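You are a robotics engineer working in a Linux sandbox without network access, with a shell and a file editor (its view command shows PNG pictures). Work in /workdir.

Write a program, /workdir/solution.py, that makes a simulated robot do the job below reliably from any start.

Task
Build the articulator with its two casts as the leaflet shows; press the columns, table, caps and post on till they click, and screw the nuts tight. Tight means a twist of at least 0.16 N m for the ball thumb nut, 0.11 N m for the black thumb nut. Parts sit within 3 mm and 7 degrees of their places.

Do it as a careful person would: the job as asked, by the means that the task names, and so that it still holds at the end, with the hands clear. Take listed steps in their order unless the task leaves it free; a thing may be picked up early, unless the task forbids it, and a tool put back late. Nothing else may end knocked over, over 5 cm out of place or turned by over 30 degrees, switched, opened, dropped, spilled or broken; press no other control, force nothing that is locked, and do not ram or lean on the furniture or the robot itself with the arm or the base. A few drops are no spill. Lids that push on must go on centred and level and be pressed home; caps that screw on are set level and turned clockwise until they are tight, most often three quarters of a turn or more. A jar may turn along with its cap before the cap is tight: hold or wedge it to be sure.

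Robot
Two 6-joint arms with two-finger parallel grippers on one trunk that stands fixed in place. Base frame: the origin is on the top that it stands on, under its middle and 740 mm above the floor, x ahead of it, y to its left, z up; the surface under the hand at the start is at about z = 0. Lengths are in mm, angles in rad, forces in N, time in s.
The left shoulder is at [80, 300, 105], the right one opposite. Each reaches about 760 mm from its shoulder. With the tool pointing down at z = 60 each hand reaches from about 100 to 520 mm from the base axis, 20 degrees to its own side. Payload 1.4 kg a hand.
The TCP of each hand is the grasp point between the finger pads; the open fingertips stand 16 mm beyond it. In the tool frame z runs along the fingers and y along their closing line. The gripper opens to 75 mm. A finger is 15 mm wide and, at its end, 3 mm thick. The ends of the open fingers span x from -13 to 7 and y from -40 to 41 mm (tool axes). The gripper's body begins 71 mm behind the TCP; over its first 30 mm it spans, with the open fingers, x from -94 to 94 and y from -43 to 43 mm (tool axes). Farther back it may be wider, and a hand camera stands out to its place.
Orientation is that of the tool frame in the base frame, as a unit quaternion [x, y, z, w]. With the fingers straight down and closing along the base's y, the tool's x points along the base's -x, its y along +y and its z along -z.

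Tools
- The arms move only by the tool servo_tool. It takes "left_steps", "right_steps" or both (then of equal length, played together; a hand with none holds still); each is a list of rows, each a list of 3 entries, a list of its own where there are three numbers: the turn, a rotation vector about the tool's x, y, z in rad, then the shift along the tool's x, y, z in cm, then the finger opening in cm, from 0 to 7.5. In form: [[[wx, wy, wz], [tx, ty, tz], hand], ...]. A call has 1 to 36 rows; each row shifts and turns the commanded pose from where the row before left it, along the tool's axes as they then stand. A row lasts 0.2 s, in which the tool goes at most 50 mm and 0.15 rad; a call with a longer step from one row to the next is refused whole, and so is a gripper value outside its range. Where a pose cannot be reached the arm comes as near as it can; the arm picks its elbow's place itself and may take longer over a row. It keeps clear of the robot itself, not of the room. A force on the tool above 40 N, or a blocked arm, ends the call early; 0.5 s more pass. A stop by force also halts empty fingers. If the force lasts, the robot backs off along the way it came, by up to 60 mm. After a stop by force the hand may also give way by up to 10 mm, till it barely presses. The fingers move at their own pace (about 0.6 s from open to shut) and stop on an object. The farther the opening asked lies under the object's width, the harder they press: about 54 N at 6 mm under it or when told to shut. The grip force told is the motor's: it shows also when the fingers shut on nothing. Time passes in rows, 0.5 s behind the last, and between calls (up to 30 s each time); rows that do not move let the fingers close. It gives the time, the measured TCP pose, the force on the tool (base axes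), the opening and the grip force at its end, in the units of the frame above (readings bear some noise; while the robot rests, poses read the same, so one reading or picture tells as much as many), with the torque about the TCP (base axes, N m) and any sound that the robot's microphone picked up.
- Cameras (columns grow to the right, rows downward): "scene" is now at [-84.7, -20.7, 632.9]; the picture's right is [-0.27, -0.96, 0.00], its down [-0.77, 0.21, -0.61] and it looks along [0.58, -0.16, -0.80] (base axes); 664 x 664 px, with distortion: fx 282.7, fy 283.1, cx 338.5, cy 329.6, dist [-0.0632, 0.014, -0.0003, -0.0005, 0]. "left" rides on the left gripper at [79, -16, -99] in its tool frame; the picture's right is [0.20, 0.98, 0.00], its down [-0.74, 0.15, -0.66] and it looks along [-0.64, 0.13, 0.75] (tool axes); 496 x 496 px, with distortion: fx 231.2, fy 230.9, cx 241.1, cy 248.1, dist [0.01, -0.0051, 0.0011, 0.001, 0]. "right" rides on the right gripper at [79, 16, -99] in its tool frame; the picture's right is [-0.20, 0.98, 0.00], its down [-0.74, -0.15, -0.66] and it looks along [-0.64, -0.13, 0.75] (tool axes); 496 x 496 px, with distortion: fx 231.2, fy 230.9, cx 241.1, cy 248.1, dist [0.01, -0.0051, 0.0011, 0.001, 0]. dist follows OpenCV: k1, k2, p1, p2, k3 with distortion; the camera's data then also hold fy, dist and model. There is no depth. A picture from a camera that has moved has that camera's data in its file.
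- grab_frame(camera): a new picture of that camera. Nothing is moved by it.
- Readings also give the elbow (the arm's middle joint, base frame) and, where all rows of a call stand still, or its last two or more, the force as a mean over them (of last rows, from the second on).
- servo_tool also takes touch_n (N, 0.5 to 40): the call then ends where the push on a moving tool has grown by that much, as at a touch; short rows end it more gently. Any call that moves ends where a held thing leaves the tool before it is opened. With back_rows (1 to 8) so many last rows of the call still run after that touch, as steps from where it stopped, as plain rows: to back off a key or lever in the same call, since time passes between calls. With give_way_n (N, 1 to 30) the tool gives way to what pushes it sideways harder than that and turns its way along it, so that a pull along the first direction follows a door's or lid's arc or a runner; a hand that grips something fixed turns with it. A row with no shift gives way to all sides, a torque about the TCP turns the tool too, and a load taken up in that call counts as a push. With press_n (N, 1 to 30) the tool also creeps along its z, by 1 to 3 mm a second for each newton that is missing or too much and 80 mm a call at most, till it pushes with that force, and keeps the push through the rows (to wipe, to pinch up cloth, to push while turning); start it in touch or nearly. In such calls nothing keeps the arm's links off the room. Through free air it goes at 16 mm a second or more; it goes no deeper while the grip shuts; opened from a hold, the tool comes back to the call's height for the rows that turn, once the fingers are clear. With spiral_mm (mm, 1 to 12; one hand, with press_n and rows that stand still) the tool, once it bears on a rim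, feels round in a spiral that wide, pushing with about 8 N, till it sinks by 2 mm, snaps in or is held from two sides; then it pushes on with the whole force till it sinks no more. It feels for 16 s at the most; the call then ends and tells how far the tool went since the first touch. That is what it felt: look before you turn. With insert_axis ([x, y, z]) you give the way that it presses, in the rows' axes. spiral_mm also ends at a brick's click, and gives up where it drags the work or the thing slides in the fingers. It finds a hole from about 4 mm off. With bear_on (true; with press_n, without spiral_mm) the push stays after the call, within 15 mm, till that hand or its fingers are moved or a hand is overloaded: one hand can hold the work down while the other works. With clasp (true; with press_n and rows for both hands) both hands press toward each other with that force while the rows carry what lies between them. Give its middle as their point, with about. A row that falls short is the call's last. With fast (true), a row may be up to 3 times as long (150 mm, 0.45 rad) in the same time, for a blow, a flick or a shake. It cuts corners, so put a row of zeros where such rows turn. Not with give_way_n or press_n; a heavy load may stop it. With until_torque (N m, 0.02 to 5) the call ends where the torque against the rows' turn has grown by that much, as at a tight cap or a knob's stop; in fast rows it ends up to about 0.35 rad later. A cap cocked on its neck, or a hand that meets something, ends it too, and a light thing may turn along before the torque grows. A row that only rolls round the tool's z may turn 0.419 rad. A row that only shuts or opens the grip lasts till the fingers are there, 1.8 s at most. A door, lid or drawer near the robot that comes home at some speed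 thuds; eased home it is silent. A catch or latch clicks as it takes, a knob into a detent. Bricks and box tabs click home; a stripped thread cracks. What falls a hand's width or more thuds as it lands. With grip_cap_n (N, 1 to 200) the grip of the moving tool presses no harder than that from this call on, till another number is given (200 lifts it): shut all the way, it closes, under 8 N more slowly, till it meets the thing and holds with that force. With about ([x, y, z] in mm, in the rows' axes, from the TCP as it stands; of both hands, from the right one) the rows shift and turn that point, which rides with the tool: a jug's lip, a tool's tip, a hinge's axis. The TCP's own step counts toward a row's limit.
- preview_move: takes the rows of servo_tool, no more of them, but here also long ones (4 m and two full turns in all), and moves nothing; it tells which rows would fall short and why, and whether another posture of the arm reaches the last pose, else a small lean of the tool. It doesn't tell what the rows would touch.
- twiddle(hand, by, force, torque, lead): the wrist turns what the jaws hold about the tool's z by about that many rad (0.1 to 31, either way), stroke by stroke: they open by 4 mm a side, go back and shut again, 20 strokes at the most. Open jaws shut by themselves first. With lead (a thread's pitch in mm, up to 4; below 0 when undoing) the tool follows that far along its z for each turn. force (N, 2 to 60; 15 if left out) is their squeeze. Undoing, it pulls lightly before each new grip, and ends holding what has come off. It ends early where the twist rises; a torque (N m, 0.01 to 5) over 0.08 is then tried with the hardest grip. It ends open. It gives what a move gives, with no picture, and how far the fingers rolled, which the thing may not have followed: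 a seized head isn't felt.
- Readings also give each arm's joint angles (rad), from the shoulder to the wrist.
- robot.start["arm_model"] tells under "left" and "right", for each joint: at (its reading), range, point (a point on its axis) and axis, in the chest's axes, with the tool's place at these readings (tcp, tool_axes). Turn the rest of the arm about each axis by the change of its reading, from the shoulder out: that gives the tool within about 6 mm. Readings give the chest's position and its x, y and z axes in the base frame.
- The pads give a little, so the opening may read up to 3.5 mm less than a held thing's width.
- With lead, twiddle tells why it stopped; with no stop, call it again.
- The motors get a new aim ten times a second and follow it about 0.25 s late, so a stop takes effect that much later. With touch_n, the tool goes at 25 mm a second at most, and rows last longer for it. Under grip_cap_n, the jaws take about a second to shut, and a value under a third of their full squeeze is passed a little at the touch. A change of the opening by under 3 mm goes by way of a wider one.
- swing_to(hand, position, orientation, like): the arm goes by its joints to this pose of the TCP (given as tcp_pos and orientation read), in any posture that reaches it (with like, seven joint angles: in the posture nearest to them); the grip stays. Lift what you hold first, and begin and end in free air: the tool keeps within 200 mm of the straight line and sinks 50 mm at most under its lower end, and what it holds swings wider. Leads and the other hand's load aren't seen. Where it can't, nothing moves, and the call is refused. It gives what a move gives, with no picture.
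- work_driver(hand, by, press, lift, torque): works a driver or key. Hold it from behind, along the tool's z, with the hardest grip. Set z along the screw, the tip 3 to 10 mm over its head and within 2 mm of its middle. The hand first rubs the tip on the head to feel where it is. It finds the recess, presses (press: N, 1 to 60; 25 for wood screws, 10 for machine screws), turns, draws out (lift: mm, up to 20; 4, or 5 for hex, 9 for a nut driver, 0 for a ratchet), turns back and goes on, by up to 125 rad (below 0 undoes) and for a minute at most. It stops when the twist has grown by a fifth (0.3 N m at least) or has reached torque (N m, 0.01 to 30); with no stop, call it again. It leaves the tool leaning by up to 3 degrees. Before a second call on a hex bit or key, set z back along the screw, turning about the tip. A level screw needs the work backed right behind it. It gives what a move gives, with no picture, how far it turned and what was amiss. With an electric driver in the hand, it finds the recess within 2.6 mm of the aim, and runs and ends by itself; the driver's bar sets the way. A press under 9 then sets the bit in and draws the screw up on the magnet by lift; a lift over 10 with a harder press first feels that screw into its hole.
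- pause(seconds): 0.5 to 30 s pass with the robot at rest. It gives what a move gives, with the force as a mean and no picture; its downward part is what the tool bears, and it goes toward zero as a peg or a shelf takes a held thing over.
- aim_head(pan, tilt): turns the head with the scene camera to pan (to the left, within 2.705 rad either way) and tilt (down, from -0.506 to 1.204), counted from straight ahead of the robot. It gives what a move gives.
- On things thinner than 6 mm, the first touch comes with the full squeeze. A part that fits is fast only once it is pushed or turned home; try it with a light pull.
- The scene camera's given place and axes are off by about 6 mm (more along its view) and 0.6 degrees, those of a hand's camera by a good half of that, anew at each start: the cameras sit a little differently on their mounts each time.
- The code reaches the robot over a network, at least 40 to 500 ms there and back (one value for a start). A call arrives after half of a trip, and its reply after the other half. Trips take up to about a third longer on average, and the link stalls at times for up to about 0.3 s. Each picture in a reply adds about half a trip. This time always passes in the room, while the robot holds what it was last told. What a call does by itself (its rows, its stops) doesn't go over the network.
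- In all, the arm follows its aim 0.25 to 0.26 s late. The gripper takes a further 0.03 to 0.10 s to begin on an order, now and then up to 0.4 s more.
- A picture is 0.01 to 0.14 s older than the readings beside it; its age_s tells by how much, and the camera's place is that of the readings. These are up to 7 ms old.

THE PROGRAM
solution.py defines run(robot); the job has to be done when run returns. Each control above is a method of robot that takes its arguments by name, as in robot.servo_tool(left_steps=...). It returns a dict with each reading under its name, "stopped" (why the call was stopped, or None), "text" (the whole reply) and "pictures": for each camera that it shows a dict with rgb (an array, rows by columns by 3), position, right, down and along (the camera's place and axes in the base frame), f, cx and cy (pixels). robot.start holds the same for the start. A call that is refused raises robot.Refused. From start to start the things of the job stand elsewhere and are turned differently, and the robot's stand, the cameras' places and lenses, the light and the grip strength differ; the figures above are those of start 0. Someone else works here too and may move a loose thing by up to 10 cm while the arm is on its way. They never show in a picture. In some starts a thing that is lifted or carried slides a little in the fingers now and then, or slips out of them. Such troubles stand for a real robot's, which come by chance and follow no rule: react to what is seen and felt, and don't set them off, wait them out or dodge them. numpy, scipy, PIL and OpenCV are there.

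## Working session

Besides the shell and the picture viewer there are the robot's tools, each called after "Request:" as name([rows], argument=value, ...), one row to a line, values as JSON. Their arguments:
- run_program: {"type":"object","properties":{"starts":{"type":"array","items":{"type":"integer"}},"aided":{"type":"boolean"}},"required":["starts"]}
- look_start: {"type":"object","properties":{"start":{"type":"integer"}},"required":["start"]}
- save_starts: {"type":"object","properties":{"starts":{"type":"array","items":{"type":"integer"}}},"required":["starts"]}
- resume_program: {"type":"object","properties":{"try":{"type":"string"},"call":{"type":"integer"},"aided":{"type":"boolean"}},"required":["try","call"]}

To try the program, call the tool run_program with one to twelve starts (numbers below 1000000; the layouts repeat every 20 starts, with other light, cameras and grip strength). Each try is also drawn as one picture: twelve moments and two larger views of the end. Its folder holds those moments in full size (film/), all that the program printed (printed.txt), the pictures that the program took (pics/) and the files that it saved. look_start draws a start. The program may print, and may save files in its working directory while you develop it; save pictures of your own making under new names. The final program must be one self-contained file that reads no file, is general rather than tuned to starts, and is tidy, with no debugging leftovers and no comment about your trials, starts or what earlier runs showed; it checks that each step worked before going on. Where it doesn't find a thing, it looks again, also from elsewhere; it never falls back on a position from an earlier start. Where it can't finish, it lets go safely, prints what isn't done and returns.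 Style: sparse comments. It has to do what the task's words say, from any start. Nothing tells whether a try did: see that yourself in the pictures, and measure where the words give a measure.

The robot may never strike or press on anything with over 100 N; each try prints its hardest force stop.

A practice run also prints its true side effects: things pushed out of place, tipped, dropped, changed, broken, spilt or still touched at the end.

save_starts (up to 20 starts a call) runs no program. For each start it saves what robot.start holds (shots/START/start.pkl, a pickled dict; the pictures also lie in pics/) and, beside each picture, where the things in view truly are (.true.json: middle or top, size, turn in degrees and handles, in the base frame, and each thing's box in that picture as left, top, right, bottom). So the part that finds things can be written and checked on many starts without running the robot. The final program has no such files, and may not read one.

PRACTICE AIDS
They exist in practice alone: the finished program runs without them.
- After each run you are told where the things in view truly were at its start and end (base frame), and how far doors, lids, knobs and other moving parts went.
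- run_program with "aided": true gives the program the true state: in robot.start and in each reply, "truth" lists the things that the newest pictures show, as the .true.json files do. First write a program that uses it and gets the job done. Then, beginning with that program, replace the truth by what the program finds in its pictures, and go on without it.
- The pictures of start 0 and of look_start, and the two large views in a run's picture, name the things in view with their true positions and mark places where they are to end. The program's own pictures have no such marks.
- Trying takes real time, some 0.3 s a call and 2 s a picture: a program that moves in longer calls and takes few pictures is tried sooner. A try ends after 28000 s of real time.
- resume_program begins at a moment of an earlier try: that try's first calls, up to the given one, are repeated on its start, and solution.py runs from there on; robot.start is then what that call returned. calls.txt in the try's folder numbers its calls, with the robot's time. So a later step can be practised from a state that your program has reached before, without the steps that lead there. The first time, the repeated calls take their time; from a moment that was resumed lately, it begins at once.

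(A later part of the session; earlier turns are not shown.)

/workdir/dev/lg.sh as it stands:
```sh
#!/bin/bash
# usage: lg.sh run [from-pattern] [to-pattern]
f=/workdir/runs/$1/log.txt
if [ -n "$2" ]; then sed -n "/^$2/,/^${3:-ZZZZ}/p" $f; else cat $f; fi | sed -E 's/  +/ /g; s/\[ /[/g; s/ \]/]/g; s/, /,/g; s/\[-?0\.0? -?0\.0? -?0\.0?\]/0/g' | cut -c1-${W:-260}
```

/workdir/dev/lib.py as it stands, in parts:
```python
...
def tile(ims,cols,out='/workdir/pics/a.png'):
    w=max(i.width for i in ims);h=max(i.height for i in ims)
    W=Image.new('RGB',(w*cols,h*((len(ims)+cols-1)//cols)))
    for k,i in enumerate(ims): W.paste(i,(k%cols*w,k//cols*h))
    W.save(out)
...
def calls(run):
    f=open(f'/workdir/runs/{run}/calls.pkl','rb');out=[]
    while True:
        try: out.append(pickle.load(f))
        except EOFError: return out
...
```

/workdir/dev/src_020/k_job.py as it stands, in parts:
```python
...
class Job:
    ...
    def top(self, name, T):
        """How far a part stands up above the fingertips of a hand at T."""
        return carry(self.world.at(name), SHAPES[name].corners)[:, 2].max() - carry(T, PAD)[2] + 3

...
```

```bash
cd /workdir; diff -rq src dev/src_020; grep -l leant runs/020*/log.txt; W=210 dev/lg.sh 020_start63 "ADD left lock pin" "ZZZ" | cut -c1-210 | head -150
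```

```text
ADD left lock pin
SNAP 453
 plan 0.9s right c0.81 grip0 pitch 16 slant 18 yaw 37
454 t1014 r=14rows [-36.9 -216. 132.9] [0.23 0.24 0.34] g28 -> [410.4,-170.0,108.4] F [0.0,-1.2,1.8] M [-0.03,0.09,0.02] gap 27.6 0.1
455 LOOK right 0.1s all 0.86 {'base': [0.56,275.01,0.95,0.12],'upper frame': [0.61,162.95,0.65,0.07],'left lock pin': [0.92,120.74,0.76,0.58]}
456 t1016 r=4rows [10.1 -0.4 34.5] 0 g28 -> [412.3,-172.9,74.0] F [0.1,1.0,2.6] M [-0.06,0.06,-0.09] gap 27.6 0.1
457 LOOK right 0.1s all 0.91 {}
458 t1018 r=3rows [1.8 -0.5 5.8] 0 g28 -> [413.0,-173.0,67.6] F [0.4,1.0,2.2] M [-0.03,0.01,-0.08] gap 27.6 0.0
459 t1019 r=1rows 0 0 g0 grip_cap_n=200 -> [412.9,-173.3,66.6] F [-1.8,-0.1,1.5] M [-0.03,-0.06,-0.04] gap 12.4 52.0
460 t1021 r=6rows [-11.8 -2.4 -39.5] 0 g0 -> [414.5,-173.1,105.9] F [-0.6,-0.1,-2.1] M [-0.01,-0.05,-0.01] gap 12.4 52.0
461 t1024 r=10rows [-101.5 121.7 -91.6] [-0.2 -0.1 -0.65] g0 -> [355.3,-46.0,221.4] F [-4.3,-3.1,-5.1] M [0.01,-0.05,-0.07] gap 12.4 52.0
462 LOOK right 0.2s all 0.92 {'orange plate': [0.49,74.84,0.73,0.09],'left lock pin': [0.97,114.95,0.56,0.51]}
463 t1026 r=2rows [27. 35.1 -10.7] [-0.04 0.05 0.01] g0 -> [314.4,-63.6,219.4] F [4.6,3.2,4.2] M [0.03,0.0,0.05] gap 12.4 52.2
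464 LOOK right 0.2s all 0.85 {'lower cast': [0.51,32.62,0.18,0.07],'upper cast': [0.5,108.72,1.0,0.13],'orange plate': [0.33,198.72,0.86,0.29],'incisal pin': [0.46,244.43,0.97,0.39],'left lock pin': [0.97,114.8
465 t1029 r=4rows [4.2 1.9 13.3] [-0.02 0.05 0.01] g0 -> [310.1,-65.0,205.6] F [3.7,4.7,3.4] M [-0.02,-0.01,0.1] gap 12.4 52.0
466 LOOK right 0.4s all 0.83 {'wax bite': [0.29,71.81,0.13,0.16],'upper cast': [0.33,336.56,1.0,0.4],'orange plate': [0.5,300.2,0.93,0.42],'left lock pin': [0.93,114.84,0.56,0.51]}
 off [-3.1 -1.49 0.01] [-0.11 0.37 -0.] in hand [13.73 0.24 59.17]
467 t1032 r=7rows [3.9 -1.1 18.5] 0 g0 touch_n=14 -> [311.3,-65.2,197.7] F [-4.3,-3.8,-2.7] M [0.05,-0.01,0.04] gap 12.4 52.0 stopped in row 7 (right hand): the force on the tool changed
468 LOOK right 0.3s all 0.81 {'incisal table': [0.59,88.98,0.98,0.31],'wax bite': [0.25,87.15,0.25,0.19],'upper cast': [0.35,350.57,1.0,0.39],'orange plate': [0.49,304.96,0.89,0.41],'left lock pin': [0.92,114.9
 seen [-2.03 -0.39 40.64] [0.57 -0.32 -0.]
469 t1035 r=5rows [-2. -2.4 -7.1] 0 g0 -> [313.5,-64.1,204.2] F [2.8,3.5,2.9] M [0.01,0.08,0.0] gap 12.3 51.9
470 LOOK right 0.2s all 0.83 {'incisal table': [0.62,71.97,0.95,0.26],'wax bite': [0.31,48.76,0.27,0.1],'upper cast': [0.37,302.02,1.0,0.35],'orange plate': [0.47,306.41,0.85,0.42],'left lock pin': [0.95,113.14
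 off [-1.87 0.22 -1.01] [-0.01 0.16 -0.] in hand [13.81 0.22 59.17]
471 t1038 r=7rows [4.8 -0.5 17.4] 0 g0 touch_n=14 -> [313.8,-64.2,185.7] F [3.6,4.0,2.6] M [-0.01,0.07,-0.02] gap 12.4 51.8
472 LOOK right 0.3s all 0.83 {'incisal table': [0.58,108.65,0.93,0.35],'wax bite': [0.23,85.58,0.17,0.18],'upper cast': [0.33,372.52,1.0,0.4],'orange plate': [0.49,310.15,0.92,0.4],'left lock pin': [0.92,85.97,
 seen [-0.09 0.11 28.26] [-0.19 0.26 -0.]
473 t1041 r=8rows [9. 1.9 31.7] 0 g0 touch_n=14 -> [312.8,-63.3,156.5] F [2.8,3.1,7.8] M [0.02,0.07,0.0] gap 12.4 52.7
474 LOOK right 0.3s all 0.79 {'wax bite': [0.47,115.2,0.32,0.21],'upper cast': [0.44,418.08,0.0,0.4],'orange plate': [0.56,318.74,0.86,0.39]}
 seen [0.29 0.53 -0.36] [0.25 -0.3 -0.]
475 t1044 r=5rows [-6.6 0.1 -22.7] 0 g21 -> [312.8,-63.5,176.3] F [-3.8,-2.7,-2.9] M [0.04,0.0,-0.01] gap 21.5 0.1
476 LOOK right 0.2s all 0.83 {'wax bite': [0.23,102.75,0.51,0.2],'upper cast': [0.35,398.78,1.0,0.4],'orange plate': [0.41,314.72,0.87,0.4],'left lock pin': [0.8,100.98,0.56,0.48]}
 ends [0.22 28.38 -31.04] [0.29 -0.83 75.06]
ADD right lock pin
SNAP 476
 plan 0.8s right c0.64 grip0 pitch 24 slant 26 yaw 26
477 t1048 r=11rows [89.6 -166.5 49.8] [0.36 -0.11 0.8] g28 -> [410.3,-212.8,106.6] F [6.3,2.2,2.6] M [-0.04,0.09,-0.06] gap 27.7 0.1
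478 LOOK right 0.1s all 0.90 {'base': [0.41,198.83,0.68,0.09],'right lock pin': [0.85,118.78,0.87,0.58]}
479 t1051 r=4rows [14.3 1. 32.] 0 g28 -> [411.0,-211.5,73.0] F [2.3,0.4,1.9] M [0.03,0.04,0.09] gap 27.7 0.1
480 LOOK right 0.1s all 0.90 {'blue column': [0.53,65.96,0.97,0.12]}
481 t1053 r=3rows [2.9 0. 5.3] 0 g28 -> [410.0,-211.9,67.0] F [-0.4,-0.6,1.5] M [0.0,0.07,0.02] gap 27.7 0.0
482 t1054 r=1rows 0 0 g0 grip_cap_n=200 -> [410.2,-212.0,66.4] F [-3.4,-1.2,0.0] M [0.05,0.0,0.02] gap 12.7 52.1
483 t1056 r=6rows [-17.5 -2.3 -37.7] 0 g0 -> [411.9,-212.6,107.3] F [2.6,0.1,-1.6] M [0.05,-0.02,0.03] gap 12.7 51.8
484 t1059 r=8rows [-50.8 89.3 -101.7] [-0.39 0.02 -0.79] g0 -> [351.0,-144.2,218.1] F [-0.5,-0.2,0.7] M [0.03,0.05,-0.05] gap 12.7 51.3
485 LOOK right 0.3s all 0.85 {'wax bite': [0.46,112.79,0.8,0.32],'upper cast': [0.53,340.55,0.88,0.45],'right lock pin': [0.93,125.91,0.55,0.54]}
486 t1061 r=3rows [-10.7 43.6 3.8] [-0. -0.01 -0.01] g0 -> [309.6,-121.5,219.3] F [3.6,1.7,2.2] M [0.02,0.08,0.05] gap 12.7 52.0
487 LOOK right 0.2s all 0.85 {'wax bite': [0.59,121.16,0.77,0.34],'upper cast': [0.52,310.26,0.79,0.45],'orange plate': [0.54,210.6,0.87,0.39],'right lock pin': [0.94,122.64,0.56,0.53]}
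488 t1064 r=4rows [5.5 -1.5 13.7] [0.01 0.02 0.] g0 -> [311.4,-122.2,203.8] F [3.9,2.1,4.7] M [0.0,0.09,0.02] gap 12.7 51.8
489 LOOK right 0.3s all 0.85 {'wax bite': [0.53,128.46,0.78,0.36],'upper cast': [0.52,318.36,0.86,0.45],'right lock pin': [0.92,124.29,0.57,0.53]}
 off [-0.72 -1.5 -0.47] [-0.07 0.1 -0.] in hand [19.12 0.09 58.49]
490 t1067 r=7rows [6.3 0.4 17.4] 0 g0 touch_n=14 -> [311.8,-119.9,196.0] F [-2.9,-1.9,-0.8] M [0.09,-0.02,0.0] gap 12.8 52.3 stopped in row 7 (right hand): the force on the tool changed
491 LOOK right 0.3s all 0.84 {'wax bite': [0.51,133.7,0.8,0.36],'upper cast': [0.5,332.2,0.83,0.45],'right lock pin': [0.9,124.26,0.56,0.53]}
 seen [0.38 1.62 40.07] [0.6 -0.42 -0.]
492 t1070 r=5rows [-2. -0.3 -8.2] 0 g0 -> [311.2,-122.3,203.7] F [2.2,2.8,2.4] M [-0.01,0.09,-0.03] gap 12.8 51.9
493 LOOK right 0.3s all 0.84 {'wax bite': [0.5,128.94,0.78,0.36],'upper cast': [0.54,323.39,0.77,0.45],'right lock pin': [0.83,124.32,0.59,0.53]}
 off [-1.69 0.67 -0.54] [0.11 0.18 -0.] in hand [19.13 0.06 58.48]
494 t1073 r=7rows [7.3 -0.7 17.2] 0 g0 touch_n=14 -> [311.1,-123.4,195.9] F [-5.4,-2.1,-0.2] M [0.01,-0.05,-0.07] gap 12.8 52.6 stopped in row 7 (right hand): the force on the tool changed
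495 LOOK right 0.4s all 0.84 {'wax bite': [0.44,131.77,0.83,0.36],'upper cast': [0.52,334.44,0.86,0.46],'right lock pin': [0.9,124.49,0.53,0.53]}
 seen [-1.29 -0.93 40.] [0.59 -0.45 -0.]
496 t1076 r=5rows [-2.2 -1.1 -8.] 0 g0 -> [311.8,-124.5,203.4] F [3.0,2.1,2.7] M [-0.01,0.13,-0.02] gap 12.8 52.2
497 LOOK right 0.3s all 0.86 {'wax bite': [0.55,128.37,0.77,0.36],'upper cast': [0.54,321.96,0.82,0.45],'right lock pin': [0.9,124.45,0.58,0.53]}
 off [-1.12 -0.8 -0.78] [0.25 -0.01 -0.] in hand [19.25 0.04 58.45]
498 t1079 r=7rows [6.3 0. 17.3] 0 g0 touch_n=14 -> [312.9,-122.7,195.5] F [-4.2,-2.4,-1.9] M [0.12,-0.02,0.01] gap 12.8 51.2 stopped in row 7 (right hand): the force on the tool changed
499 LOOK right 0.3s all 0.85 {'wax bite': [0.47,132.49,0.82,0.36],'upper cast': [0.56,329.39,0.84,0.45],'right lock pin': [0.87,118.73,0.52,0.5]}
 seen [1. -0.45 39.48] [0.77 -0.44 -0.]
500 t1082 r=5rows [-5.3 0.7 -7.2] 0 g0 -> [313.0,-122.0,204.2] F [1.3,0.6,2.4] M [0.01,0.06,0.09] gap 12.8 52.0
501 LOOK right 0.3s all 0.86 {'upper cast': [0.54,319.05,0.91,0.44],'right lock pin': [0.86,124.39,0.59,0.53]}
 off [1.13 -1.4 -0.02] [-0.02 -0.13 0.] in hand [19.19 0.01 58.53]
502 t1085 r=7rows [6.4 1. 17.7] 0 g0 touch_n=14 -> [312.1,-120.3,195.2] F [3.2,0.3,3.4] M [-0.02,0.1,-0.06] gap 12.8 51.8 stopped in row 7 (right hand): the force on the tool changed
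503 LOOK right 0.4s all 0.85 {'wax bite': [0.56,133.6,0.8,0.36],'upper cast': [0.5,332.24,0.92,0.45],'right lock pin': [0.89,107.76,0.58,0.46]}
 seen [1.64 6.53 38.92] [6.35 -2.05 -0.04]
504 t1088 r=5rows [-2.3 -1.4 -10.3] [-0. 0.11 -0.] g0 -> [314.4,-121.3,204.7] F [3.7,2.6,4.2] M [-0.01,0.05,0.02] gap 12.8 52.4
505 LOOK right 0.3s all 0.85 {'wax bite': [0.59,107.25,0.98,0.31],'upper cast': [0.57,299.1,0.86,0.44],'right lock pin': [0.8,121.25,0.6,0.55]}
 off [1.78 3.51 -0.68] [1.56 -0.9 -0.01] in hand [13.4 -0.38 61.01]
506 t1091 r=4rows [1.5 0.2 -1.3] [-0. 0.03 0.01] g0 -> [312.4,-121.6,206.3] F [-2.5,-1.2,-4.4] M [0.11,0.03,0.06] gap 12.8 51.7
507 LOOK right 0.4s all 0.84 {'upper cast': [0.55,289.57,0.84,0.43],'right lock pin': [0.74,120.31,0.59,0.55]}
 off [-1.29 2.76 0.58] [0.77 0.24 -0.] in hand [13.06 -0.45 61.22]
508 t1094 r=7rows [5.7 -0.6 18.2] [0. 0.01 -0.] g0 touch_n=14 -> [310.8,-122.5,201.0] F [-5.2,-2.2,-2.7] M [0.02,0.02,-0.03] gap 12.8 51.4 stopped in row 6 (right hand): the force on the tool changed
509 LOOK right 0.4s all 0.84 {'wax bite': [0.58,117.84,0.98,0.34],'upper cast': [0.58,295.8,0.84,0.44],'right lock pin': [0.72,118.16,0.61,0.53]}
 seen [-1.8 0.59 43.44] [1.11 -0.28 -0.]
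510 t1096 r=4rows [-1.3 0.4 -4.8] 0 g0 -> [309.2,-122.4,205.7] F [3.2,2.3,3.2] M [0.03,0.08,0.02] gap 12.8 52.3
511 LOOK right 0.5s all 0.84 {'wax bite': [0.62,112.96,0.98,0.34],'upper cast': [0.59,286.36,0.82,0.43],'orange plate': [0.62,203.37,0.9,0.39],'right lock pin': [0.68,118.28,0.6,0.53]}
 off [-3.86 0.84 -0.57] [0.63 0.29 -0.] in hand [13.03 -0.48 61.51]
512 t1099 r=4rows [-0.1 -1.7 -0.4] 0 g0 -> [310.4,-122.3,205.8] F [3.8,2.7,3.8] M [0.05,0.08,-0.01] gap 12.8 51.5
513 LOOK right 0.4s all 0.83 {'right lock pin': [0.72,118.09,0.6,0.53]}
 off [-3.05 1.19 -0.74] [0.62 0.37 -0.] in hand [12.94 -0.51 61.64]
514 t1102 r=7rows [5.1 -1.5 17.9] [0.01 0.01 -0.] g0 touch_n=14 -> [311.2,-120.7,200.2] F [-4.0,-1.3,-4.7] M [0.02,-0.04,-0.01] gap 12.8 52.0 stopped in row 6 (right hand): the force on the tool changed
515 LOOK right 0.5s all 0.84 {'wax bite': [0.58,120.67,0.97,0.34],'upper cast': [0.57,300.98,0.85,0.43],'orange plate': [0.6,213.17,0.82,0.39],'right lock pin': [0.66,120.32,0.57,0.54]}
 seen [-1.76 2.93 42.25] [0.75 -0.19 -0.]
516 t1106 r=7rows [-16.7 0.3 -45.4] [0.07 -0.13 -0.02] g0 -> [311.7,-120.2,247.9] F [-0.3,-0.4,-3.0] M [0.03,-0.08,0.02] gap 12.8 52.7
the right lock pin does not go on
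ADD right lock pin
SNAP 516
517 t1107 r=3rows [23.9 -42.6 23.8] [-0.03 0.08 0.01] g0 -> [349.2,-146.8,219.5] F [-5.6,-2.1,-5.1] M [-0.03,-0.07,-0.07] gap 12.8 52.2
518 LOOK right 0.4s all 0.85 {'wax bite': [0.56,109.46,0.81,0.32],'right lock pin': [0.92,130.56,0.61,0.53]}
519 t1110 r=5rows [-12. 42.9 1.3] [-0.03 0.02 0.] g0 -> [311.2,-122.6,222.3] F [0.2,0.3,2.3] M [0.01,0.01,0.02] gap 12.8 52.1
520 LOOK right 0.4s all 0.84 {'upper cast': [0.61,290.26,0.74,0.44],'right lock pin': [0.81,135.82,0.66,0.55]}
521 t1113 r=7rows [8.5 -0.7 16.4] [-0.03 -0.22 0.02] g0 -> [312.0,-124.5,202.5] F [3.5,2.2,2.6] M [-0.11,0.07,-0.06] gap 12.8 52.2
522 LOOK right 0.3s all 0.82 {'wax bite': [0.54,139.35,0.76,0.36],'upper cast': [0.48,356.5,0.88,0.46],'right lock pin': [0.86,135.95,0.59,0.55]}
 off [-0.66 -0.97 -0.36] [0.23 0.45 -0.] in hand [25.25 -1.12 55.63]
523 t1117 r=7rows [9.3 -0.1 16.6] [0. 0.01 -0.01] g0 touch_n=14 -> [311.6,-119.5,190.2] F [-0.1,-1.3,13.7] M [-0.22,0.12,0.01] gap 12.8 52.1
524 LOOK right 0.5s all 0.83 {'upper cast': [0.52,380.87,0.95,0.46],'right lock pin': [0.75,126.93,0.53,0.5]}
 seen [0.85 5.39 36.97] [1.72 -0.79 -0.01]
525 t1120 r=7rows [-7.5 1. -16.6] 0 g0 -> [309.4,-124.1,202.4] F [2.3,0.1,3.1] M [-0.01,0.09,-0.02] gap 12.8 52.3
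526 LOOK right 0.4s all 0.84 {'upper cast': [0.53,336.68,0.91,0.45],'right lock pin': [0.73,136.75,0.6,0.56]}
 off [-2.09 0.6 -0.29] [0.16 0.28 -0.] in hand [25.43 -1.13 55.8]
527 t1123 r=7rows [9.4 -1.3 15.8] [0.01 -0. -0.] g0 touch_n=14 -> [312.8,-116.0,191.2] F [2.3,1.4,13.0] M [-0.14,0.14,-0.03] gap 12.8 52.0
528 LOOK right 0.4s all 0.82 {'wax bite': [0.6,155.76,0.73,0.36],'upper cast': [0.47,400.01,0.94,0.46],'right lock pin': [0.79,133.12,0.63,0.52]}
 seen [1.18 10.11 40.19] [1.25 -0.97 -0.01]
529 t1126 r=6rows [-4.3 -0.2 -16.] [-0. -0.03 0.01] g0 -> [307.0,-129.6,198.7] F [4.3,1.2,3.7] M [0.01,0.07,0.05] gap 12.8 52.0
530 LOOK right 0.4s all 0.84 {'right lock pin': [0.79,123.09,0.66,0.5]}
 off [-5.23 -8.52 -1.36] [-5.25 1.96 -0.01] in hand [31.1 -1.59 49.1]
531 t1129 r=5rows [-2.4 -0.9 1.6] [0. -0.1 -0.] g0 -> [306.8,-129.1,198.5] F [1.6,0.5,2.8] M [-0.12,0.1,-0.03] gap 12.8 52.0
532 LOOK right 0.3s all 0.83 {'green plate': [0.76,54.45,0.04,0.1],'upper cast': [0.59,354.79,0.96,0.46],'right lock pin': [0.88,144.06,0.68,0.58]}
 off [-5.88 -6.61 -0.16] [-3.54 1.55 -0.01] in hand [33.4 -1.46 46.66]
533 t1132 r=4rows [-1.2 -1.9 2.] [0. -0.06 -0.] g0 -> [308.2,-125.8,197.5] F [2.0,1.6,4.2] M [-0.06,0.11,-0.07] gap 12.8 52.0
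534 LOOK right 0.4s all 0.84 {'lower cast': [0.59,167.85,0.38,0.24],'upper cast': [0.61,379.86,0.95,0.46],'right lock pin': [0.85,143.86,0.69,0.58]}
 off [-4.33 -1.73 -0.49] [-1.36 1.22 -0.01] in hand [34.61 -1.34 45.26]
535 t1135 r=7rows [11.9 -2.2 14.8] [0.01 -0.03 -0.01] g0 touch_n=14 -> [313.0,-116.9,187.8] F [-0.4,1.8,11.7] M [-0.21,0.24,-0.05] gap 12.8 52.2
536 LOOK right 0.4s all 0.77 {'right ball nut': [0.47,232.43,0.64,0.51],'lower cast': [0.47,55.37,0.03,0.07],'upper cast': [0.49,445.45,0.92,0.46],'right lock pin': [0.78,138.77,0.7,0.56]}
 seen [-0.41 6.66 41.48] [0.31 -0.55 -0.]
537 t1138 r=6rows [-13. -0.6 -9.] [-0. -0.06 0.01] g0 -> [311.5,-118.9,196.4] F [0.9,2.7,4.2] M [0.02,0.08,-0.05] gap 12.8 52.1
538 LOOK right 0.4s all 0.78 {'right ball nut': [0.62,225.77,0.55,0.5],'lower cast': [0.66,36.51,0.03,0.05],'upper cast': [0.56,420.17,0.95,0.44],'right lock pin': [0.76,147.51,0.68,0.57]}
 off [-2.47 3.12 1.43] [0.25 0.57 -0.] in hand [35.92 -1.52 41.75]
539 t1140 r=4rows [1.3 -1.1 -0.9] [0.01 -0.01 -0.] g0 -> [310.5,-120.0,194.3] F [-0.6,2.5,4.2] M [-0.02,0.15,-0.05] gap 12.8 52.0
540 LOOK right 0.3s all 0.78 {'lower cast': [0.49,47.64,0.02,0.07],'wax bite': [0.33,48.27,0.2,0.09],'upper cast': [0.56,437.81,0.94,0.46],'right lock pin': [0.82,147.68,0.71,0.57]}
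 off [-3.23 1.52 -0.57] [0.22 0.4 -0.] in hand [36.08 -1.59 41.64]
541 t1143 r=4rows [0.4 -1.8 -1.2] [0.01 -0. -0.] g0 -> [310.6,-122.1,194.8] F [-0.8,0.2,3.7] M [0.05,0.21,-0.02] gap 12.8 52.2
542 LOOK right 0.4s all 0.78 {'right ball nut': [0.61,219.95,0.62,0.51],'lower cast': [0.54,46.91,0.03,0.07],'wax bite': [0.3,51.36,0.18,0.1],'upper cast': [0.59,433.22,0.92,0.46],'right lock pin': [0.79,147.61
 off [-3.77 0.04 0.16] [0.3 0.96 -0.] in hand [36.09 -1.64 41.67]
543 t1146 r=7rows [13.7 -1.9 13.2] [0.01 0. -0.01] g0 touch_n=14 -> [312.0,-116.6,182.4] F [-1.6,1.6,12.4] M [-0.24,0.27,-0.15] gap 12.7 52.0
544 LOOK right 0.6s all 0.78 {'right ball nut': [0.52,247.04,0.62,0.55],'lower cast': [0.55,51.12,0.03,0.07],'upper cast': [0.52,455.36,0.88,0.46],'right lock pin': [0.95,154.17,0.64,0.61]}
 seen [-5.9 -7.56 38.26] [-16.9 4.13 0.02]
545 t1150 r=10rows [-13.4 -3.9 -8.5] [-0.01 -0.35 0.01] g0 -> [314.2,-122.4,189.7] F [-0.4,0.5,2.5] M [0.08,0.22,-0.07] gap 12.6 51.7
546 LOOK right 0.2s all 0.82 {'right ball nut': [0.56,323.17,0.7,0.7],'right lock pin': [1.0,146.76,0.84,0.6]}
 off [-5.07 0.38 -2.23] [0.19 1.29 -0.01] in hand [45.29 -2.16 28.31]
547 t1152 r=4rows [-1.3 -2.2 -1.1] [0.02 -0. -0.01] g0 -> [316.4,-121.0,193.3] F [0.2,0.3,2.0] M [0.1,0.22,-0.03] gap 12.6 52.5
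548 LOOK right 0.3s all 0.78 {'upper cast': [0.57,213.01,0.88,0.19],'right lock pin': [0.96,149.67,0.91,0.6]}
 off [-1.93 3.09 1.73] [0.99 -0.01 -0.] in hand [44.92 -2.24 28.88]
549 t1155 r=3rows [1.8 -1.2 -1.] [0.01 0.01 -0.] g0 -> [317.5,-120.9,195.2] F [-0.7,1.7,3.4] M [0.14,0.17,-0.02] gap 12.6 52.1
550 LOOK right 0.1s all 0.80 {'right ball nut': [0.62,275.92,0.7,0.57],'upper cast': [0.54,191.02,0.84,0.19],'right lock pin': [0.97,146.45,0.91,0.59]}
 off [-0.62 3.82 4.22] [0.86 -0.45 -0.] in hand [44.84 -2.22 28.97]
551 t1158 r=8rows [19.9 -1.3 6.9] [0.01 0.01 0.] g0 touch_n=14 -> [323.3,-121.1,186.3] F [-2.0,-0.1,11.1] M [-0.17,0.24,-0.07] gap 12.6 52.2
552 LOOK right 0.1s all 0.80 {'right ball nut': [0.5,339.46,0.77,0.7],'right lock pin': [0.96,97.79,0.83,0.44]}
 seen [12.02 5.9 44.83] [2.28 -3.77 -0.08]
the right lock pin or its place has moved
ADD right lock pin
SNAP 552
553 t1165 r=23rows [-223.2 65.5 317.1] [-0.93 0.75 -1.22] g0 -> [206.4,128.0,59.5] F [-1.5,-1.4,2.7] M [-0.06,0.06,-0.03] gap 12.6 51.6
554 LOOK right 0.3s all 0.84 {'right lock pin': [0.62,170.71,0.87,0.67]}
555 t1167 r=3rows [28.8 34. -4.5] [-0. -0.01 -0.] g0 -> [219.6,84.5,58.2] F [0.0,1.4,-1.9] M [-0.01,-0.1,-0.01] gap 12.6 51.8
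```

```bash
cd /workdir && cat > dev/lp.sh <<'E'
#!/bin/bash
# compact log: only moves and results
W=400 /workdir/dev/lg.sh "$@" | sed -E "s/LOOK (\w+) [0-9.]+s all ([0-9.]+) \{.*('[a-z ]*pin': [^]]*\]).*/LOOK \2 \3/; s/ M \[[^]]*\]//; s/[lr]=[0-9]+rows //; s/stopped in row ([0-9]+).*: (.{0,22}).*/STOP \1 \2/" | cut -c1-${W:-150}
E
chmod +x dev/lp.sh; dev/lp.sh 020_start63 "555 " "ZZZ" | head -120 | grep -v LOOK; echo; dev/lp.sh 020_start67 "ADD right lock pin" ZZZ | grep -v "LOOK" | head -70
```

```text
555 t1167 [28.8 34. -4.5] [-0. -0.01 -0.] g0 -> [219.6,84.5,58.2] F [0.0,1.4,-1.9] gap 12.6 51.8
557 t1169 [-0.8 0. 6.1] [0. 0.06 -0.] g0 -> [216.9,86.0,54.6] F [0.2,-0.7,1.9] gap 12.6 51.6
 off [23.95 -8.21 -10.22] [-1.6 -2.4 -0.98] in hand [42.34 -2.07 37.24]
559 t1171 [-2.3 0.6 -0.7] 0 g0 -> [215.1,86.3,54.3] F [0.3,2.0,1.7] gap 12.6 52.0
 off [21.54 -7.15 -10.68] [-1.46 -2.28 -0.84] in hand [41.6 -2.21 38.27]
561 t1174 [-1.7 0.5 -2.] 0 g0 -> [213.8,85.3,54.8] F [0.5,1.1,0.2] gap 12.6 51.9
 off [19.78 -7.86 -11.52] [-1.64 -2.63 -0.9] in hand [41.2 -2.3 38.86]
563 t1176 [-0.8 0. 7.9] [-0. -0.01 -0.] g0 touch_n=10 -> [212.9,86.2,49.7] F [0.1,2.5,1.6] gap 12.6 52.5
564 t1178 [17.7 -2.3 -10.1] [-0. 0.05 0.02] g22 -> [228.5,81.4,53.8] F [-1.5,-2.9,-2.7] gap 21.5 0.0
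 FIND 1.1s {} still ['right lock pin']
566 t1188 [381. -75.9 -155.] [0.34 -0.02 2.04] g22 -> [377.7,-267.8,197.5] F [-0.2,0.0,-1.5] gap 21.5 0.0
567 t1191 [78.3 -112. -39.1] [0.2 -0.09 0.97] g22 -> [312.2,-395.2,219.3] F [2.6,-0.4,3.8] gap 21.5 0.1
568 t1194 [102.2 -317.4 64.2] [0.13 0.46 0.95] g75 -> [208.5,101.7,142.8] F [-3.7,3.4,-3.1] gap 74.7 0.1
 FIND 1.8s {'right lock pin': ([268,66],83,[0.89,123.98,0.94,0.9])} still ['base']
 FIND 0.5s {} still ['base']
570 t1205 [-61.4 211.4 -45.1] [-0.01 -0.3 -0.64] g75 -> [321.6,280.5,188.4] F [-2.3,-0.3,-1.8] gap 74.7 0.0
571 t1207 [-13.7 111.7 -25.8] [-0.12 -0.15 -0.3] g75 -> [308.6,391.0,214.6] F [0.2,-0.8,-1.1] gap 74.7 0.1
572 t1208 [92.1 31.9 -19.8] [-0.03 0.19 -0.24] g75 -> [235.5,-337.4,205.3] F [2.0,-0.5,3.2] gap 74.6 0.1
 FIND 0.7s {} still ['base']
574 t1212 [-20.2 181.4 2.9] [-0.19 0.06 -0.51] g75 -> [234.3,-158.7,205.4] F [-2.4,-1.3,-3.5] gap 74.6 0.0
 FIND 2.0s {'red cap': ([480,-154],0,[0.86,44.04,0.64,0.9])} still ['base']
 FIND 0.6s {} still ['base']
576 t1218 [-66.5 -246.8 0.2] [0.24 -0.24 0.72] g75 -> [309.1,-393.8,214.8] F [0.0,-0.3,0.2] gap 74.6 0.0
577 t1221 [31.8 -406.1 21.6] [0.37 0.24 0.94] g75 -> [239.7,19.3,206.2] F [-4.0,4.9,-4.3] gap 74.7 0.2
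 FIND 0.9s {} still ['base','rack']
 FIND 0.8s {} still ['base','rack']
579 t1226 [90.2 139.5 -22.9] [-0.1 0.02 -0.24] g75 -> [236.2,182.9,204.0] F [-0.1,-0.1,-1.1] gap 74.7 0.0
 FIND 0.8s {} still ['base','rack']
581 t1230 [-65.7 221. -1.1] [-0.23 -0.24 -0.71] g75 -> [309.7,391.1,216.1] F [-2.3,-1.8,-5.4] gap 74.7 0.0
582 t1232 [-3.6 170.2 12.9] [-0.14 0.22 -0.48] g75 -> [343.1,-226.4,203.0] F [-4.3,-1.6,-4.4] gap 74.6 0.0
 FIND 1.0s {'rack': ([415,-218],0,[0.78,317.3,0.72,1.0])} still ['base']
584 t1236 [4.8 -160.1 2.9] [0.11 0.02 0.32] g75 -> [340.2,-385.2,205.0] F [-4.2,2.6,-3.8] gap 74.6 0.1
 FIND 0.5s {} still ['base']
586 t1240 [-43. 325.6 -32.4] [-0.31 -0.21 -0.53] g75 -> [343.1,-70.0,245.8] F [-5.0,-4.6,-7.1] gap 74.6 0.1
 FIND 0.8s {} still ['base']
588 t1244 [66. -332.8 -14.9] [0.38 -0.05 0.68] g75 -> [310.2,-391.2,214.7] F [3.8,-2.3,4.5] gap 74.6 0.0
589 t1246 [-21.6 -277.6 26.3] [0.24 0.19 0.69] g75 -> [342.9,124.3,203.6] F [-3.0,2.1,-1.4] gap 74.7 0.0
 FIND 1.7s {'red cap': ([464,-230],90,[0.77,62.01,0.65,0.83])} still ['base']
 FIND 0.6s {} still ['base']
591 t1252 [47.1 273.4 -34.5] [-0.24 -0.2 -0.69] g75 -> [310.6,394.3,216.3] F [1.0,0.4,1.2] gap 74.7 0.2
592 t1255 [16.8 290.6 13.2] [-0.25 0.22 -0.71] g75 -> [302.1,-111.4,207.1] F [-3.2,-2.6,-2.7] gap 74.6 0.2
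 FIND 0.8s {} still ['base']
594 t1259 [8. -290.6 -23.2] [0.25 -0.23 0.71] g75 -> [308.1,-393.4,217.1] F [3.7,-0.1,4.8] gap 74.6 0.1
 FIND 0.8s {} still ['base']
596 t1263 [-41.1 339.3 0.6] [-0.38 0.04 -0.68] g75 -> [345.5,-66.7,247.7] F [-5.1,-5.8,-6.2] gap 74.6 0.1
 FIND 1.7s {} still ['base','red cap']
 FIND 1.5s {} still ['base','red cap']
598 t1269 [143.1 -41.9 -4.7] [0.06 0.22 -0.] g75 -> [234.1,-159.5,205.2] F [2.8,2.0,3.5] gap 74.6 0.1
 FIND 1.9s {'red cap': ([481,-153],0,[0.83,47.95,0.69,0.97])} still ['base']
600 t1274 [-66.9 -246.1 -0.9] [0.24 -0.24 0.72] g75 -> [308.8,-392.4,218.0] F [-2.8,0.7,-3.0] gap 74.6 0.1
601 t1277 [33.4 -408.9 23.] [0.37 0.24 0.94] g75 -> [237.1,20.6,205.6] F [-1.1,1.8,-1.8] gap 74.7 0.1
 FIND 0.9s {} still ['base','rack']
 FIND 0.8s {} still ['base','rack']
603 t1284 [1.5 406.1 -36.2] [-0.37 -0.24 -0.94] g75 -> [310.5,391.9,216.5] F [1.5,-0.5,1.8] gap 74.7 0.2
604 t1285 [-2.9 169.3 14.4] [-0.14 0.22 -0.49] g75 -> [340.1,-227.2,205.5] F [-1.1,-0.4,0.3] gap 74.6 0.1
 FIND 0.9s {'rack': ([415,-218],0,[0.85,312.55,0.72,1.0])} still ['base']
606 t1289 [18.7 -167.4 -17.3] [0.14 -0.22 0.48] g75 -> [311.3,-392.4,215.4] F [2.1,-1.0,2.8] gap 74.6 0.1
607 t1293 [-82.5 -380.4 78.7] [0.43 0.09 0.69] g75 -> [397.2,24.7,201.1] F [4.4,-3.3,3.6] gap 74.7 0.0
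 FIND 1.5s {} still ['base','red cap']
 FIND 1.4s {} still ['base','red cap']
609 t1298 [85.5 68.1 -30.9] [-0.07 0.14 -0.07] g75 -> [344.5,122.0,199.7] F [1.0,-1.3,-0.2] gap 74.7 0.1
 FIND 1.6s {'red cap': ([456,-215],0,[0.69,49.76,0.68,0.83])} still ['base']
611 t1304 [44.8 275.4 -36.9] [-0.24 -0.2 -0.68] g75 -> [308.5,391.8,216.5] F [3.7,0.3,4.2] gap 74.7 0.2
612 t1305 [-56.9 103.7 31.] [-0.08 0.17 -0.33] g75 -> [396.6,-304.4,205.7] F [-4.5,-0.2,-1.8] gap 74.6 0.1
 FIND 1.6s {} still ['base','red cap']
 FIND 1.5s {} still ['base','red cap']
614 t1311 [160.1 -40.7 -33.9] [0.05 0.01 0.11] g75 -> [234.7,-338.2,203.2] F [2.0,1.1,2.7] gap 74.6 0.0
 FIND 1.7s {} still ['base','red cap']
616 t1315 [65.1 18.6 -72.7] [-0.05 -0.51 -0.05] g75 -> [149.5,-310.9,243.9] F [0.2,-1.2,3.6] gap 74.6 0.0
 FIND 1.6s {} still ['base','red cap']
618 t1319 [-133.1 -52. 122.7] [0.13 0.34 0.26] g75 -> [308.0,-391.0,215.0] F [-3.7,2.5,-5.6] gap 74.6 0.1
619 t1322 [138.7 -298.2 -15.3] [0.37 0.27 0.99] g75 -> [155.5,130.7,205.3] F [0.5,-1.5,0.9] gap 74.7 0.0
 FIND 1.7s {} still ['base','red cap']
621 t1327 [-34.9 90.8 2.6] [-0.1 -0.01 -0.29] g75 -> [234.2,185.7,202.6] F [-1.6,-1.4,1.0] gap 74.7 0.0
 FIND 1.6s {} still ['base','red cap']
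623 t1331 [-67.8 218.6 -1.6] [-0.23 -0.24 -0.71] g75 -> [310.5,392.2,217.6] F [-3.4,-1.5,-3.7] gap 74.7 0.1
624 t1333 [-23. 15. 19.9] [0. 0.22 -0.17] g75 -> [341.1,-383.7,203.9] F [-3.6,1.6,-4.1] gap 74.6 0.1
 FIND 1.5s {} still ['base','red cap']
626 t1337 [27.2 -110.7 1.4] [0.07 0.03 0.22] g75 -> [285.8,-484.3,205.8] F [-4.7,2.7,-4.3] gap 74.6 0.0
 FIND 1.1s {} still ['base','red cap']
628 t1340 [7.6 94.3 -19.9] [-0.1 -0.24 -0.03] g75 -> [309.0,-392.0,215.8] F [3.7,-1.8,3.5] gap 74.6 0.1
629 t1342 [46.9 -88.2 -1.2] [0.08 0.23 0.39] g75 -> [286.6,297.1,202.4] F [-4.3,1.3,-4.0] gap 74.7 0.0
 FIND 1.1s {} still ['base','red cap']
not found: base,red cap
631 t1345 [-36.7 92.7 -3.3] [-0.08 -0.23 -0.39] g75 -> [310.2,392.8,215.6] F [-0.9,-0.8,-3.3] gap 74.7 0.0
Not done: red column,blue column,cross bar,left ball nut,right ball nut,green plate,incisal table,lower cast,wax bite,upper cast,orange plate,upper fr

ADD right lock pin
SNAP 445
 plan 0.8s right c0.68 grip0 pitch 24 slant 27 yaw 27
446 t965 [89.1 -178.3 35.] [0.38 -0.14 0.77] g28 -> [408.7,-207.3,112.6] F [2.5,0.8,2.7] gap 27.4 0.1
448 t967 [17.1 -1.1 30.7] 0 g28 -> [407.6,-209.3,76.4] F [0.2,1.2,2.6] gap 27.4 0.0
450 t969 [1.3 -1. 4.7] 0 g28 -> [407.7,-209.4,72.1] F [-0.7,0.1,3.2] gap 27.4 0.0
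451 t970 0 0 g0 grip_cap_n=200 -> [408.0,-209.3,71.6] F [1.4,0.8,3.2] gap 12.6 51.9
452 t972 [-19.8 -0.3 -36.5] 0 g0 -> [409.1,-208.5,112.2] F [0.6,0.1,-2.4] gap 12.6 52.2
453 t974 [-56.3 92.7 -95.9] [-0.41 0.04 -0.76] g0 -> [347.6,-141.7,220.8] F [-2.9,-1.0,-3.9] gap 12.6 51.5
455 t977 [-13.3 46.4 5.3] [-0.01 -0. -0.] g0 -> [305.9,-112.5,223.7] F [2.2,2.1,3.3] gap 12.6 52.1
457 t979 [8. -1.1 13.2] [0.01 0.01 0.] g0 -> [306.7,-113.4,208.6] F [4.9,2.5,4.0] gap 12.6 52.0
 off [-0.34 -0.08 -0.03] [-0.21 0.43 -0.] in hand [18.27 0.36 58.44]
459 t982 [8.4 0.3 17.4] 0 g0 touch_n=14 -> [306.4,-111.6,199.7] F [-3.7,-2.4,-4.9] gap 12.6 52.4 STOP 7 the force on the tool 
 seen [-0. 0.16 39.94] [-2.43 0.21 0.02]
461 t985 [-2.2 -0.3 -7.8] [-0.01 -0.05 0.] g0 -> [306.6,-115.1,206.7] F [3.0,2.0,3.5] gap 12.6 51.7
 off [0.03 -0.94 -1.52] [-0.49 -0.27 0.] in hand [20.82 0.07 57.22]
463 t988 [8.8 -0.1 15.8] [-0.01 -0.01 0.] g0 touch_n=14 -> [306.0,-115.5,200.4] F [-4.0,-0.5,-1.3] gap 12.6 51.8 STOP 7 the force on the tool 
 seen [-1. 0.67 40.32] [0.85 -0.24 -0.]
465 t991 [-1.6 -1.5 -7.3] 0 g0 -> [306.5,-118.4,206.2] F [1.5,0.9,3.2] gap 12.6 52.4
 off [-1.55 -0.19 -2.08] [0.32 0.25 -0.] in hand [21.06 0.08 57.01]
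467 t994 [8.3 -0.2 15.9] [0. 0. -0.01] g0 touch_n=14 -> [306.0,-115.7,200.1] F [-3.4,-3.3,-3.4] gap 12.6 52.1 STOP 7 the force on the tool 
 seen [0.02 -0.33 39.96] [0.93 -0.6 -0.01]
469 t997 [-6.3 0.9 -5.2] 0 g0 -> [306.7,-113.2,205.7] F [2.4,0.7,1.5] gap 12.6 52.3
 off [-0.61 0.67 -2.34] [-0.07 -0.09 0.] in hand [21. 0.04 57.1]
471 t1000 [9.3 -0.4 15.1] [0. 0. 0.01] g0 touch_n=14 -> [309.5,-108.4,196.0] F [-0.7,0.6,15.4] gap 12.6 52.2
the right lock pin has turned in the fingers
473 t1003 [-18.7 -0.5 -19.2] [0. -0.05 -0.01] g0 -> [310.7,-108.1,214.6] F [1.5,0.8,0.0] gap 12.6 51.6
ADD right lock pin
SNAP 473
474 t1004 [18.5 -43.5 -18.4] [-0.09 0.04 -0.23] g0 -> [347.2,-143.2,219.0] F [-4.5,-0.5,-3.0] gap 12.6 52.1
476 t1007 [-23. 39.7 9.6] [-0.04 0.01 0.01] g0 -> [306.9,-116.5,223.7] F [1.2,-0.2,2.9] gap 12.6 52.5
478 t1010 [11.7 -1. 12.1] [-0. -0.27 -0.] g0 -> [309.0,-118.8,205.6] F [2.0,-0.1,1.8] gap 12.6 52.6
 off [-0.94 -1.65 -0.97] [-0.63 0.74 -0.] in hand [33.24 -0.09 47.74]
480 t1013 [12.6 0.3 13.4] [0. -0.01 -0.01] g0 touch_n=14 -> [307.7,-112.1,195.8] F [0.7,-1.5,13.0] gap 12.6 51.9
 seen [0.16 6.36 39.35] [0.91 -0.57 -0.01]
482 t1016 [-10.6 0.6 -12.9] [-0. -0.03 0.] g0 -> [308.9,-119.1,203.6] F [1.9,0.9,2.6] gap 12.6 51.8
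 off [-0.2 -2.16 -1.58] [-4.48 0.61 0.] in hand [35.28 -0.16 43.86]
484 t1019 [1.5 0.7 -2.7] [0.01 -0.08 -0.01] g0 -> [307.4,-122.3,204.5] F [3.3,0.7,2.2] gap 12.6 51.8
 off [-1.08 -1.17 -0.62] [-0.69 0.15 0.] in hand [35.66 -0.18 43.59]
486 t1022 [14.9 -0.4 11.7] [0. -0.01 0.] g0 touch_n=14 -> [306.9,-116.5,194.1] F [0.6,-2.7,11.1] gap 12.6 51.8
 seen [-0.15 6.16 39.39] [2.22 -0.55 -0.02]
488 t1025 [-11.9 0.2 -12.5] [-0. -0.01 0.] g0 -> [307.3,-122.8,204.3] F [4.4,-0.5,2.2] gap 12.6 51.9
 off [-1.57 1.34 0.13] [-0.58 0.17 0.] in hand [36.78 -0.37 41.01]
490 t1028 [16.4 -0.7 10.4] [0.01 -0.02 0.] g0 touch_n=14 -> [307.3,-118.6,192.8] F [0.3,-2.7,10.3] gap 12.6 52.1
 seen [0.14 4.94 38.83] [2.79 -0.66 -0.03]
492 t1031 [-17.6 0.7 -6.6] 0 g0 -> [309.5,-118.3,202.6] F [4.2,0.2,2.6] gap 12.6 52.0
 off [2.62 -1.36 -1.59] [-2.02 -0.74 0.02] in hand [38.61 -0.54 38.98]
494 t1034 [15.2 1.6 9.9] [-0. -0.04 0.01] g0 touch_n=14 -> [306.4,-115.6,192.4] F [1.8,-2.4,9.5] gap 12.6 52.6
 seen [-0.39 5.54 37.53] [0.96 -0.43 -0.01]
496 t1037 [-13.4 -3. -12.4] [-0. -0.01 0.] g0 -> [308.2,-119.7,204.5] F [0.5,2.9,1.4] gap 12.6 51.7
 off [-3.63 -0.57 2.1] [-4.66 0.68 -0.] in hand [40.02 -0.89 34.66]
498 t1040 [3.9 -1.7 -2.1] [0. -0.08 -0.01] g0 -> [309.4,-124.1,201.6] F [2.7,0.3,2.8] gap 12.6 52.0
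 off [-2.84 -0.32 -0.1] [-1.33 0.62 -0.] in hand [40.28 -0.98 34.13]
500 t1043 [18.1 -1.1 7.6] [0. -0.03 -0.] g0 touch_n=14 -> [309.7,-121.2,190.7] F [0.2,-2.8,10.3] gap 12.6 51.8
 seen [2.81 5.89 40.36] [2.2 -0.93 -0.03]
502 t1046 [-14.3 5.9 -8.3] [-0. -0.01 0.] g0 -> [305.1,-125.2,200.8] F [3.7,0.9,3.0] gap 12.6 52.0
 off [0.13 0.81 0.55] [-1.65 -0.82 0.02] in hand [40.01 -1.21 33.06]
504 t1048 [18.8 -0.2 5.8] [-0. -0.03 0.01] g0 touch_n=14 -> [304.0,-121.7,195.2] F [-0.9,0.9,10.8] gap 12.6 52.1
 seen [-2.59 -2.38 47.05] [-9.97 -1.12 0.14]
506 t1052 [-61.8 1.7 -17.8] [-0.01 -0.07 -0.02] g0 -> [306.0,-125.3,240.1] F [0.4,1.3,-3.3] gap 12.6 52.3
the right lock pin does not go on
ADD right lock pin
SNAP 506
507 t1058 [-147.1 -54.4 361.1] [-0.7 0.91 -0.9] g0 -> [205.3,167.3,60.8] F [-0.8,-2.1,-0.3] gap 12.6 52.1
509 t1060 [23.1 36.7 -7.9] 0 g0 -> [209.8,124.3,58.5] F [1.7,7.3,1.2] gap 12.6 52.5
511 t1062 [2.7 -0.2 10.1] [0.01 -0. -0.] g0 -> [212.5,123.9,52.2] F [0.3,1.1,1.7] gap 12.6 51.8
 off [0.95 -1.68 1.48] [-0.08 0.1 -0.29] in hand [43.15 -1.41 22.42]
513 t1065 [1.8 0.1 11.1] 0 g0 touch_n=10 -> [211.7,123.9,40.9] F [1.1,0.9,2.2] gap 12.6 52.3
514 t1067 [-4.1 0.2 -21.4] 0 g22 -> [212.1,122.9,58.8] F [-1.7,-3.9,-2.4] gap 21.6 0.0
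ADD right lock pin
```

```bash
cd /workdir && cat dev/ov.py; python3 dev/ov.py 020_start63 3 500 "330,200,730,600" 485 489 491 495 499 503
```

```text
import sys
from PIL import Image
# usage: ov.py run cols size x0,y0,x1,y1 n n n
run,cols,size,crop=sys.argv[1],int(sys.argv[2]),int(sys.argv[3]),eval(sys.argv[4])
import glob
fs=[]
for a in sys.argv[5:]:
    r,n=(a.split(':') if ':' in a else (run,a))
    fs.append(f'/workdir/runs/{r}/ov/{int(n.rstrip("f")):04d}{"f" if n.endswith("f") else ""}.jpg')
ims=[Image.open(f) for f in fs];ims=[i.crop(crop) if crop else i for i in ims]
ims=[i.resize((size,size*i.height//i.width),Image.LANCZOS) for i in ims]
h=max(i.height for i in ims);W=Image.new('RGB',(cols*size,h*((len(ims)+cols-1)//cols)))
for k,i in enumerate(ims): W.paste(i,(k%cols*size,k//cols*h))
W.save('/workdir/pics/a.png')
```

View /workdir/pics/a.png

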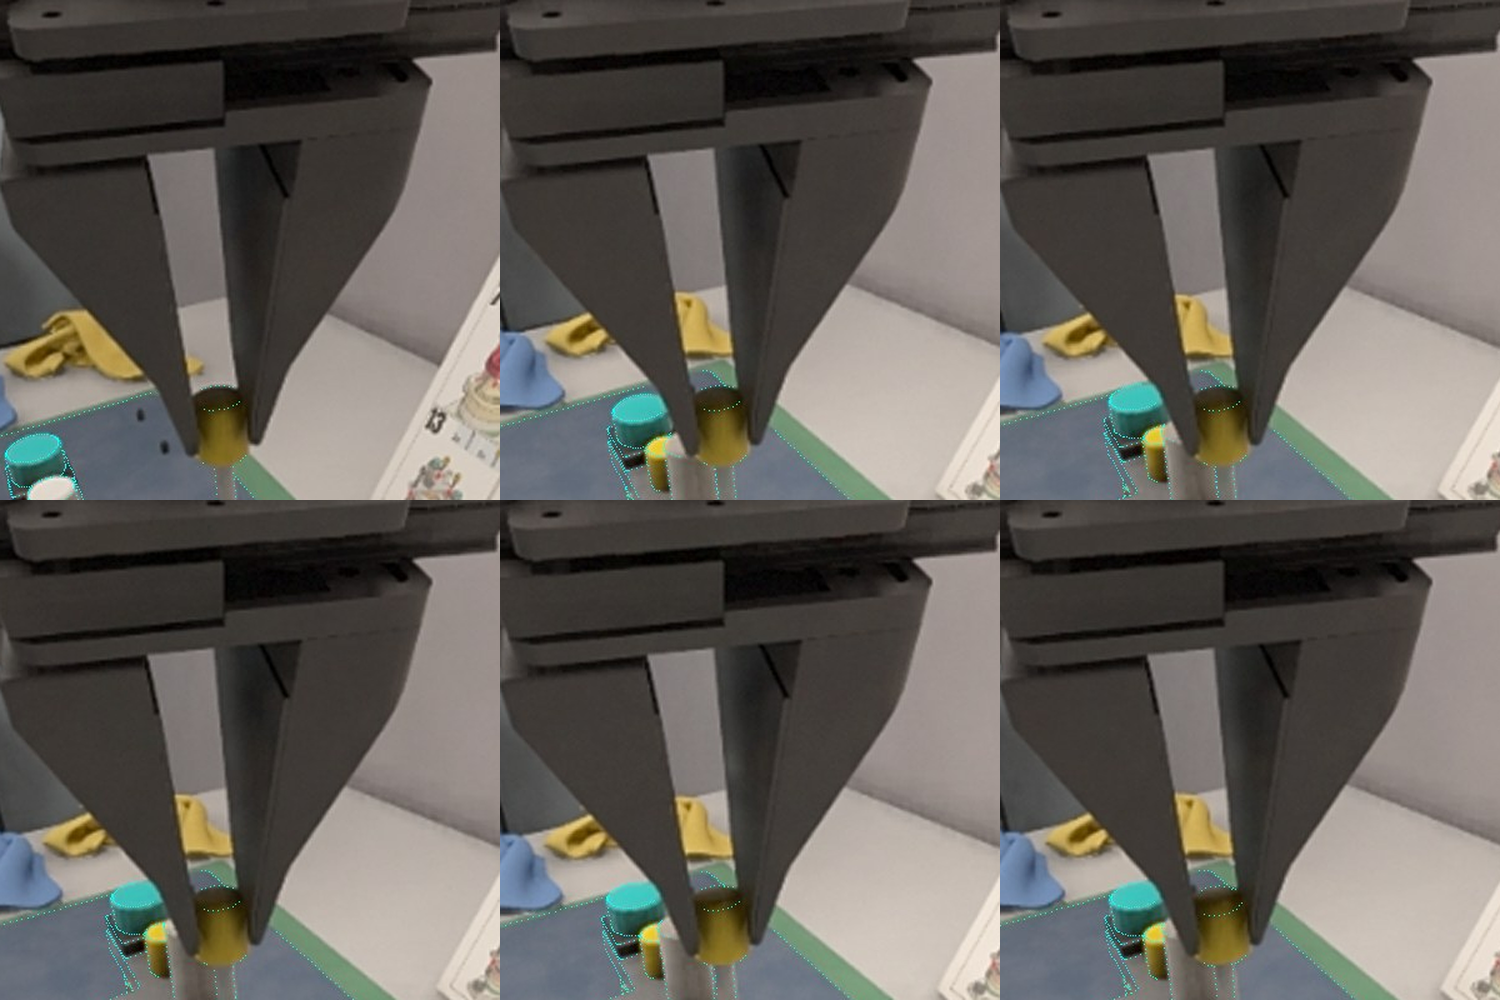

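```bash
cd /workdir && cat > dev/zo.py <<'E'
"""zo.py run x0,y0,x1,y1(in ov px) size n n n : raw (top) and overlay (bottom)"""
exec(open('/workdir/dev/lib.py').read())
run,crop,size=sys.argv[1],eval(sys.argv[2]),int(sys.argv[3]);CC={};top=[];bot=[]
for a in sys.argv[4:]:
    r,n=(a.split(':') if ':' in a else (run,a));n=int(n)
    C=CC.get(r) or CC.setdefault(r,calls(r));rgb=np.asarray(C[n][2]['pictures'][C[n][1]['camera']]['rgb'])
    im=Image.fromarray(cv2.resize((255*(rgb/255.)**.75).astype(np.uint8),None,fx=2,fy=2,interpolation=cv2.INTER_CUBIC)).rotate(180)
    h=size*(crop[3]-crop[1])//(crop[2]-crop[0])
    top.append(im.crop(crop).resize((size,h),Image.BICUBIC));bot.append(Image.open(f'/workdir/runs/{r}/ov/{n:04d}.jpg').crop(crop).resize((size,h),Image.BICUBIC))
tile(top+bot,len(top))
E
python3 dev/zo.py 020_start63 "420,490,620,730" 375 489 491 495 499
```

```text
(no output)
```

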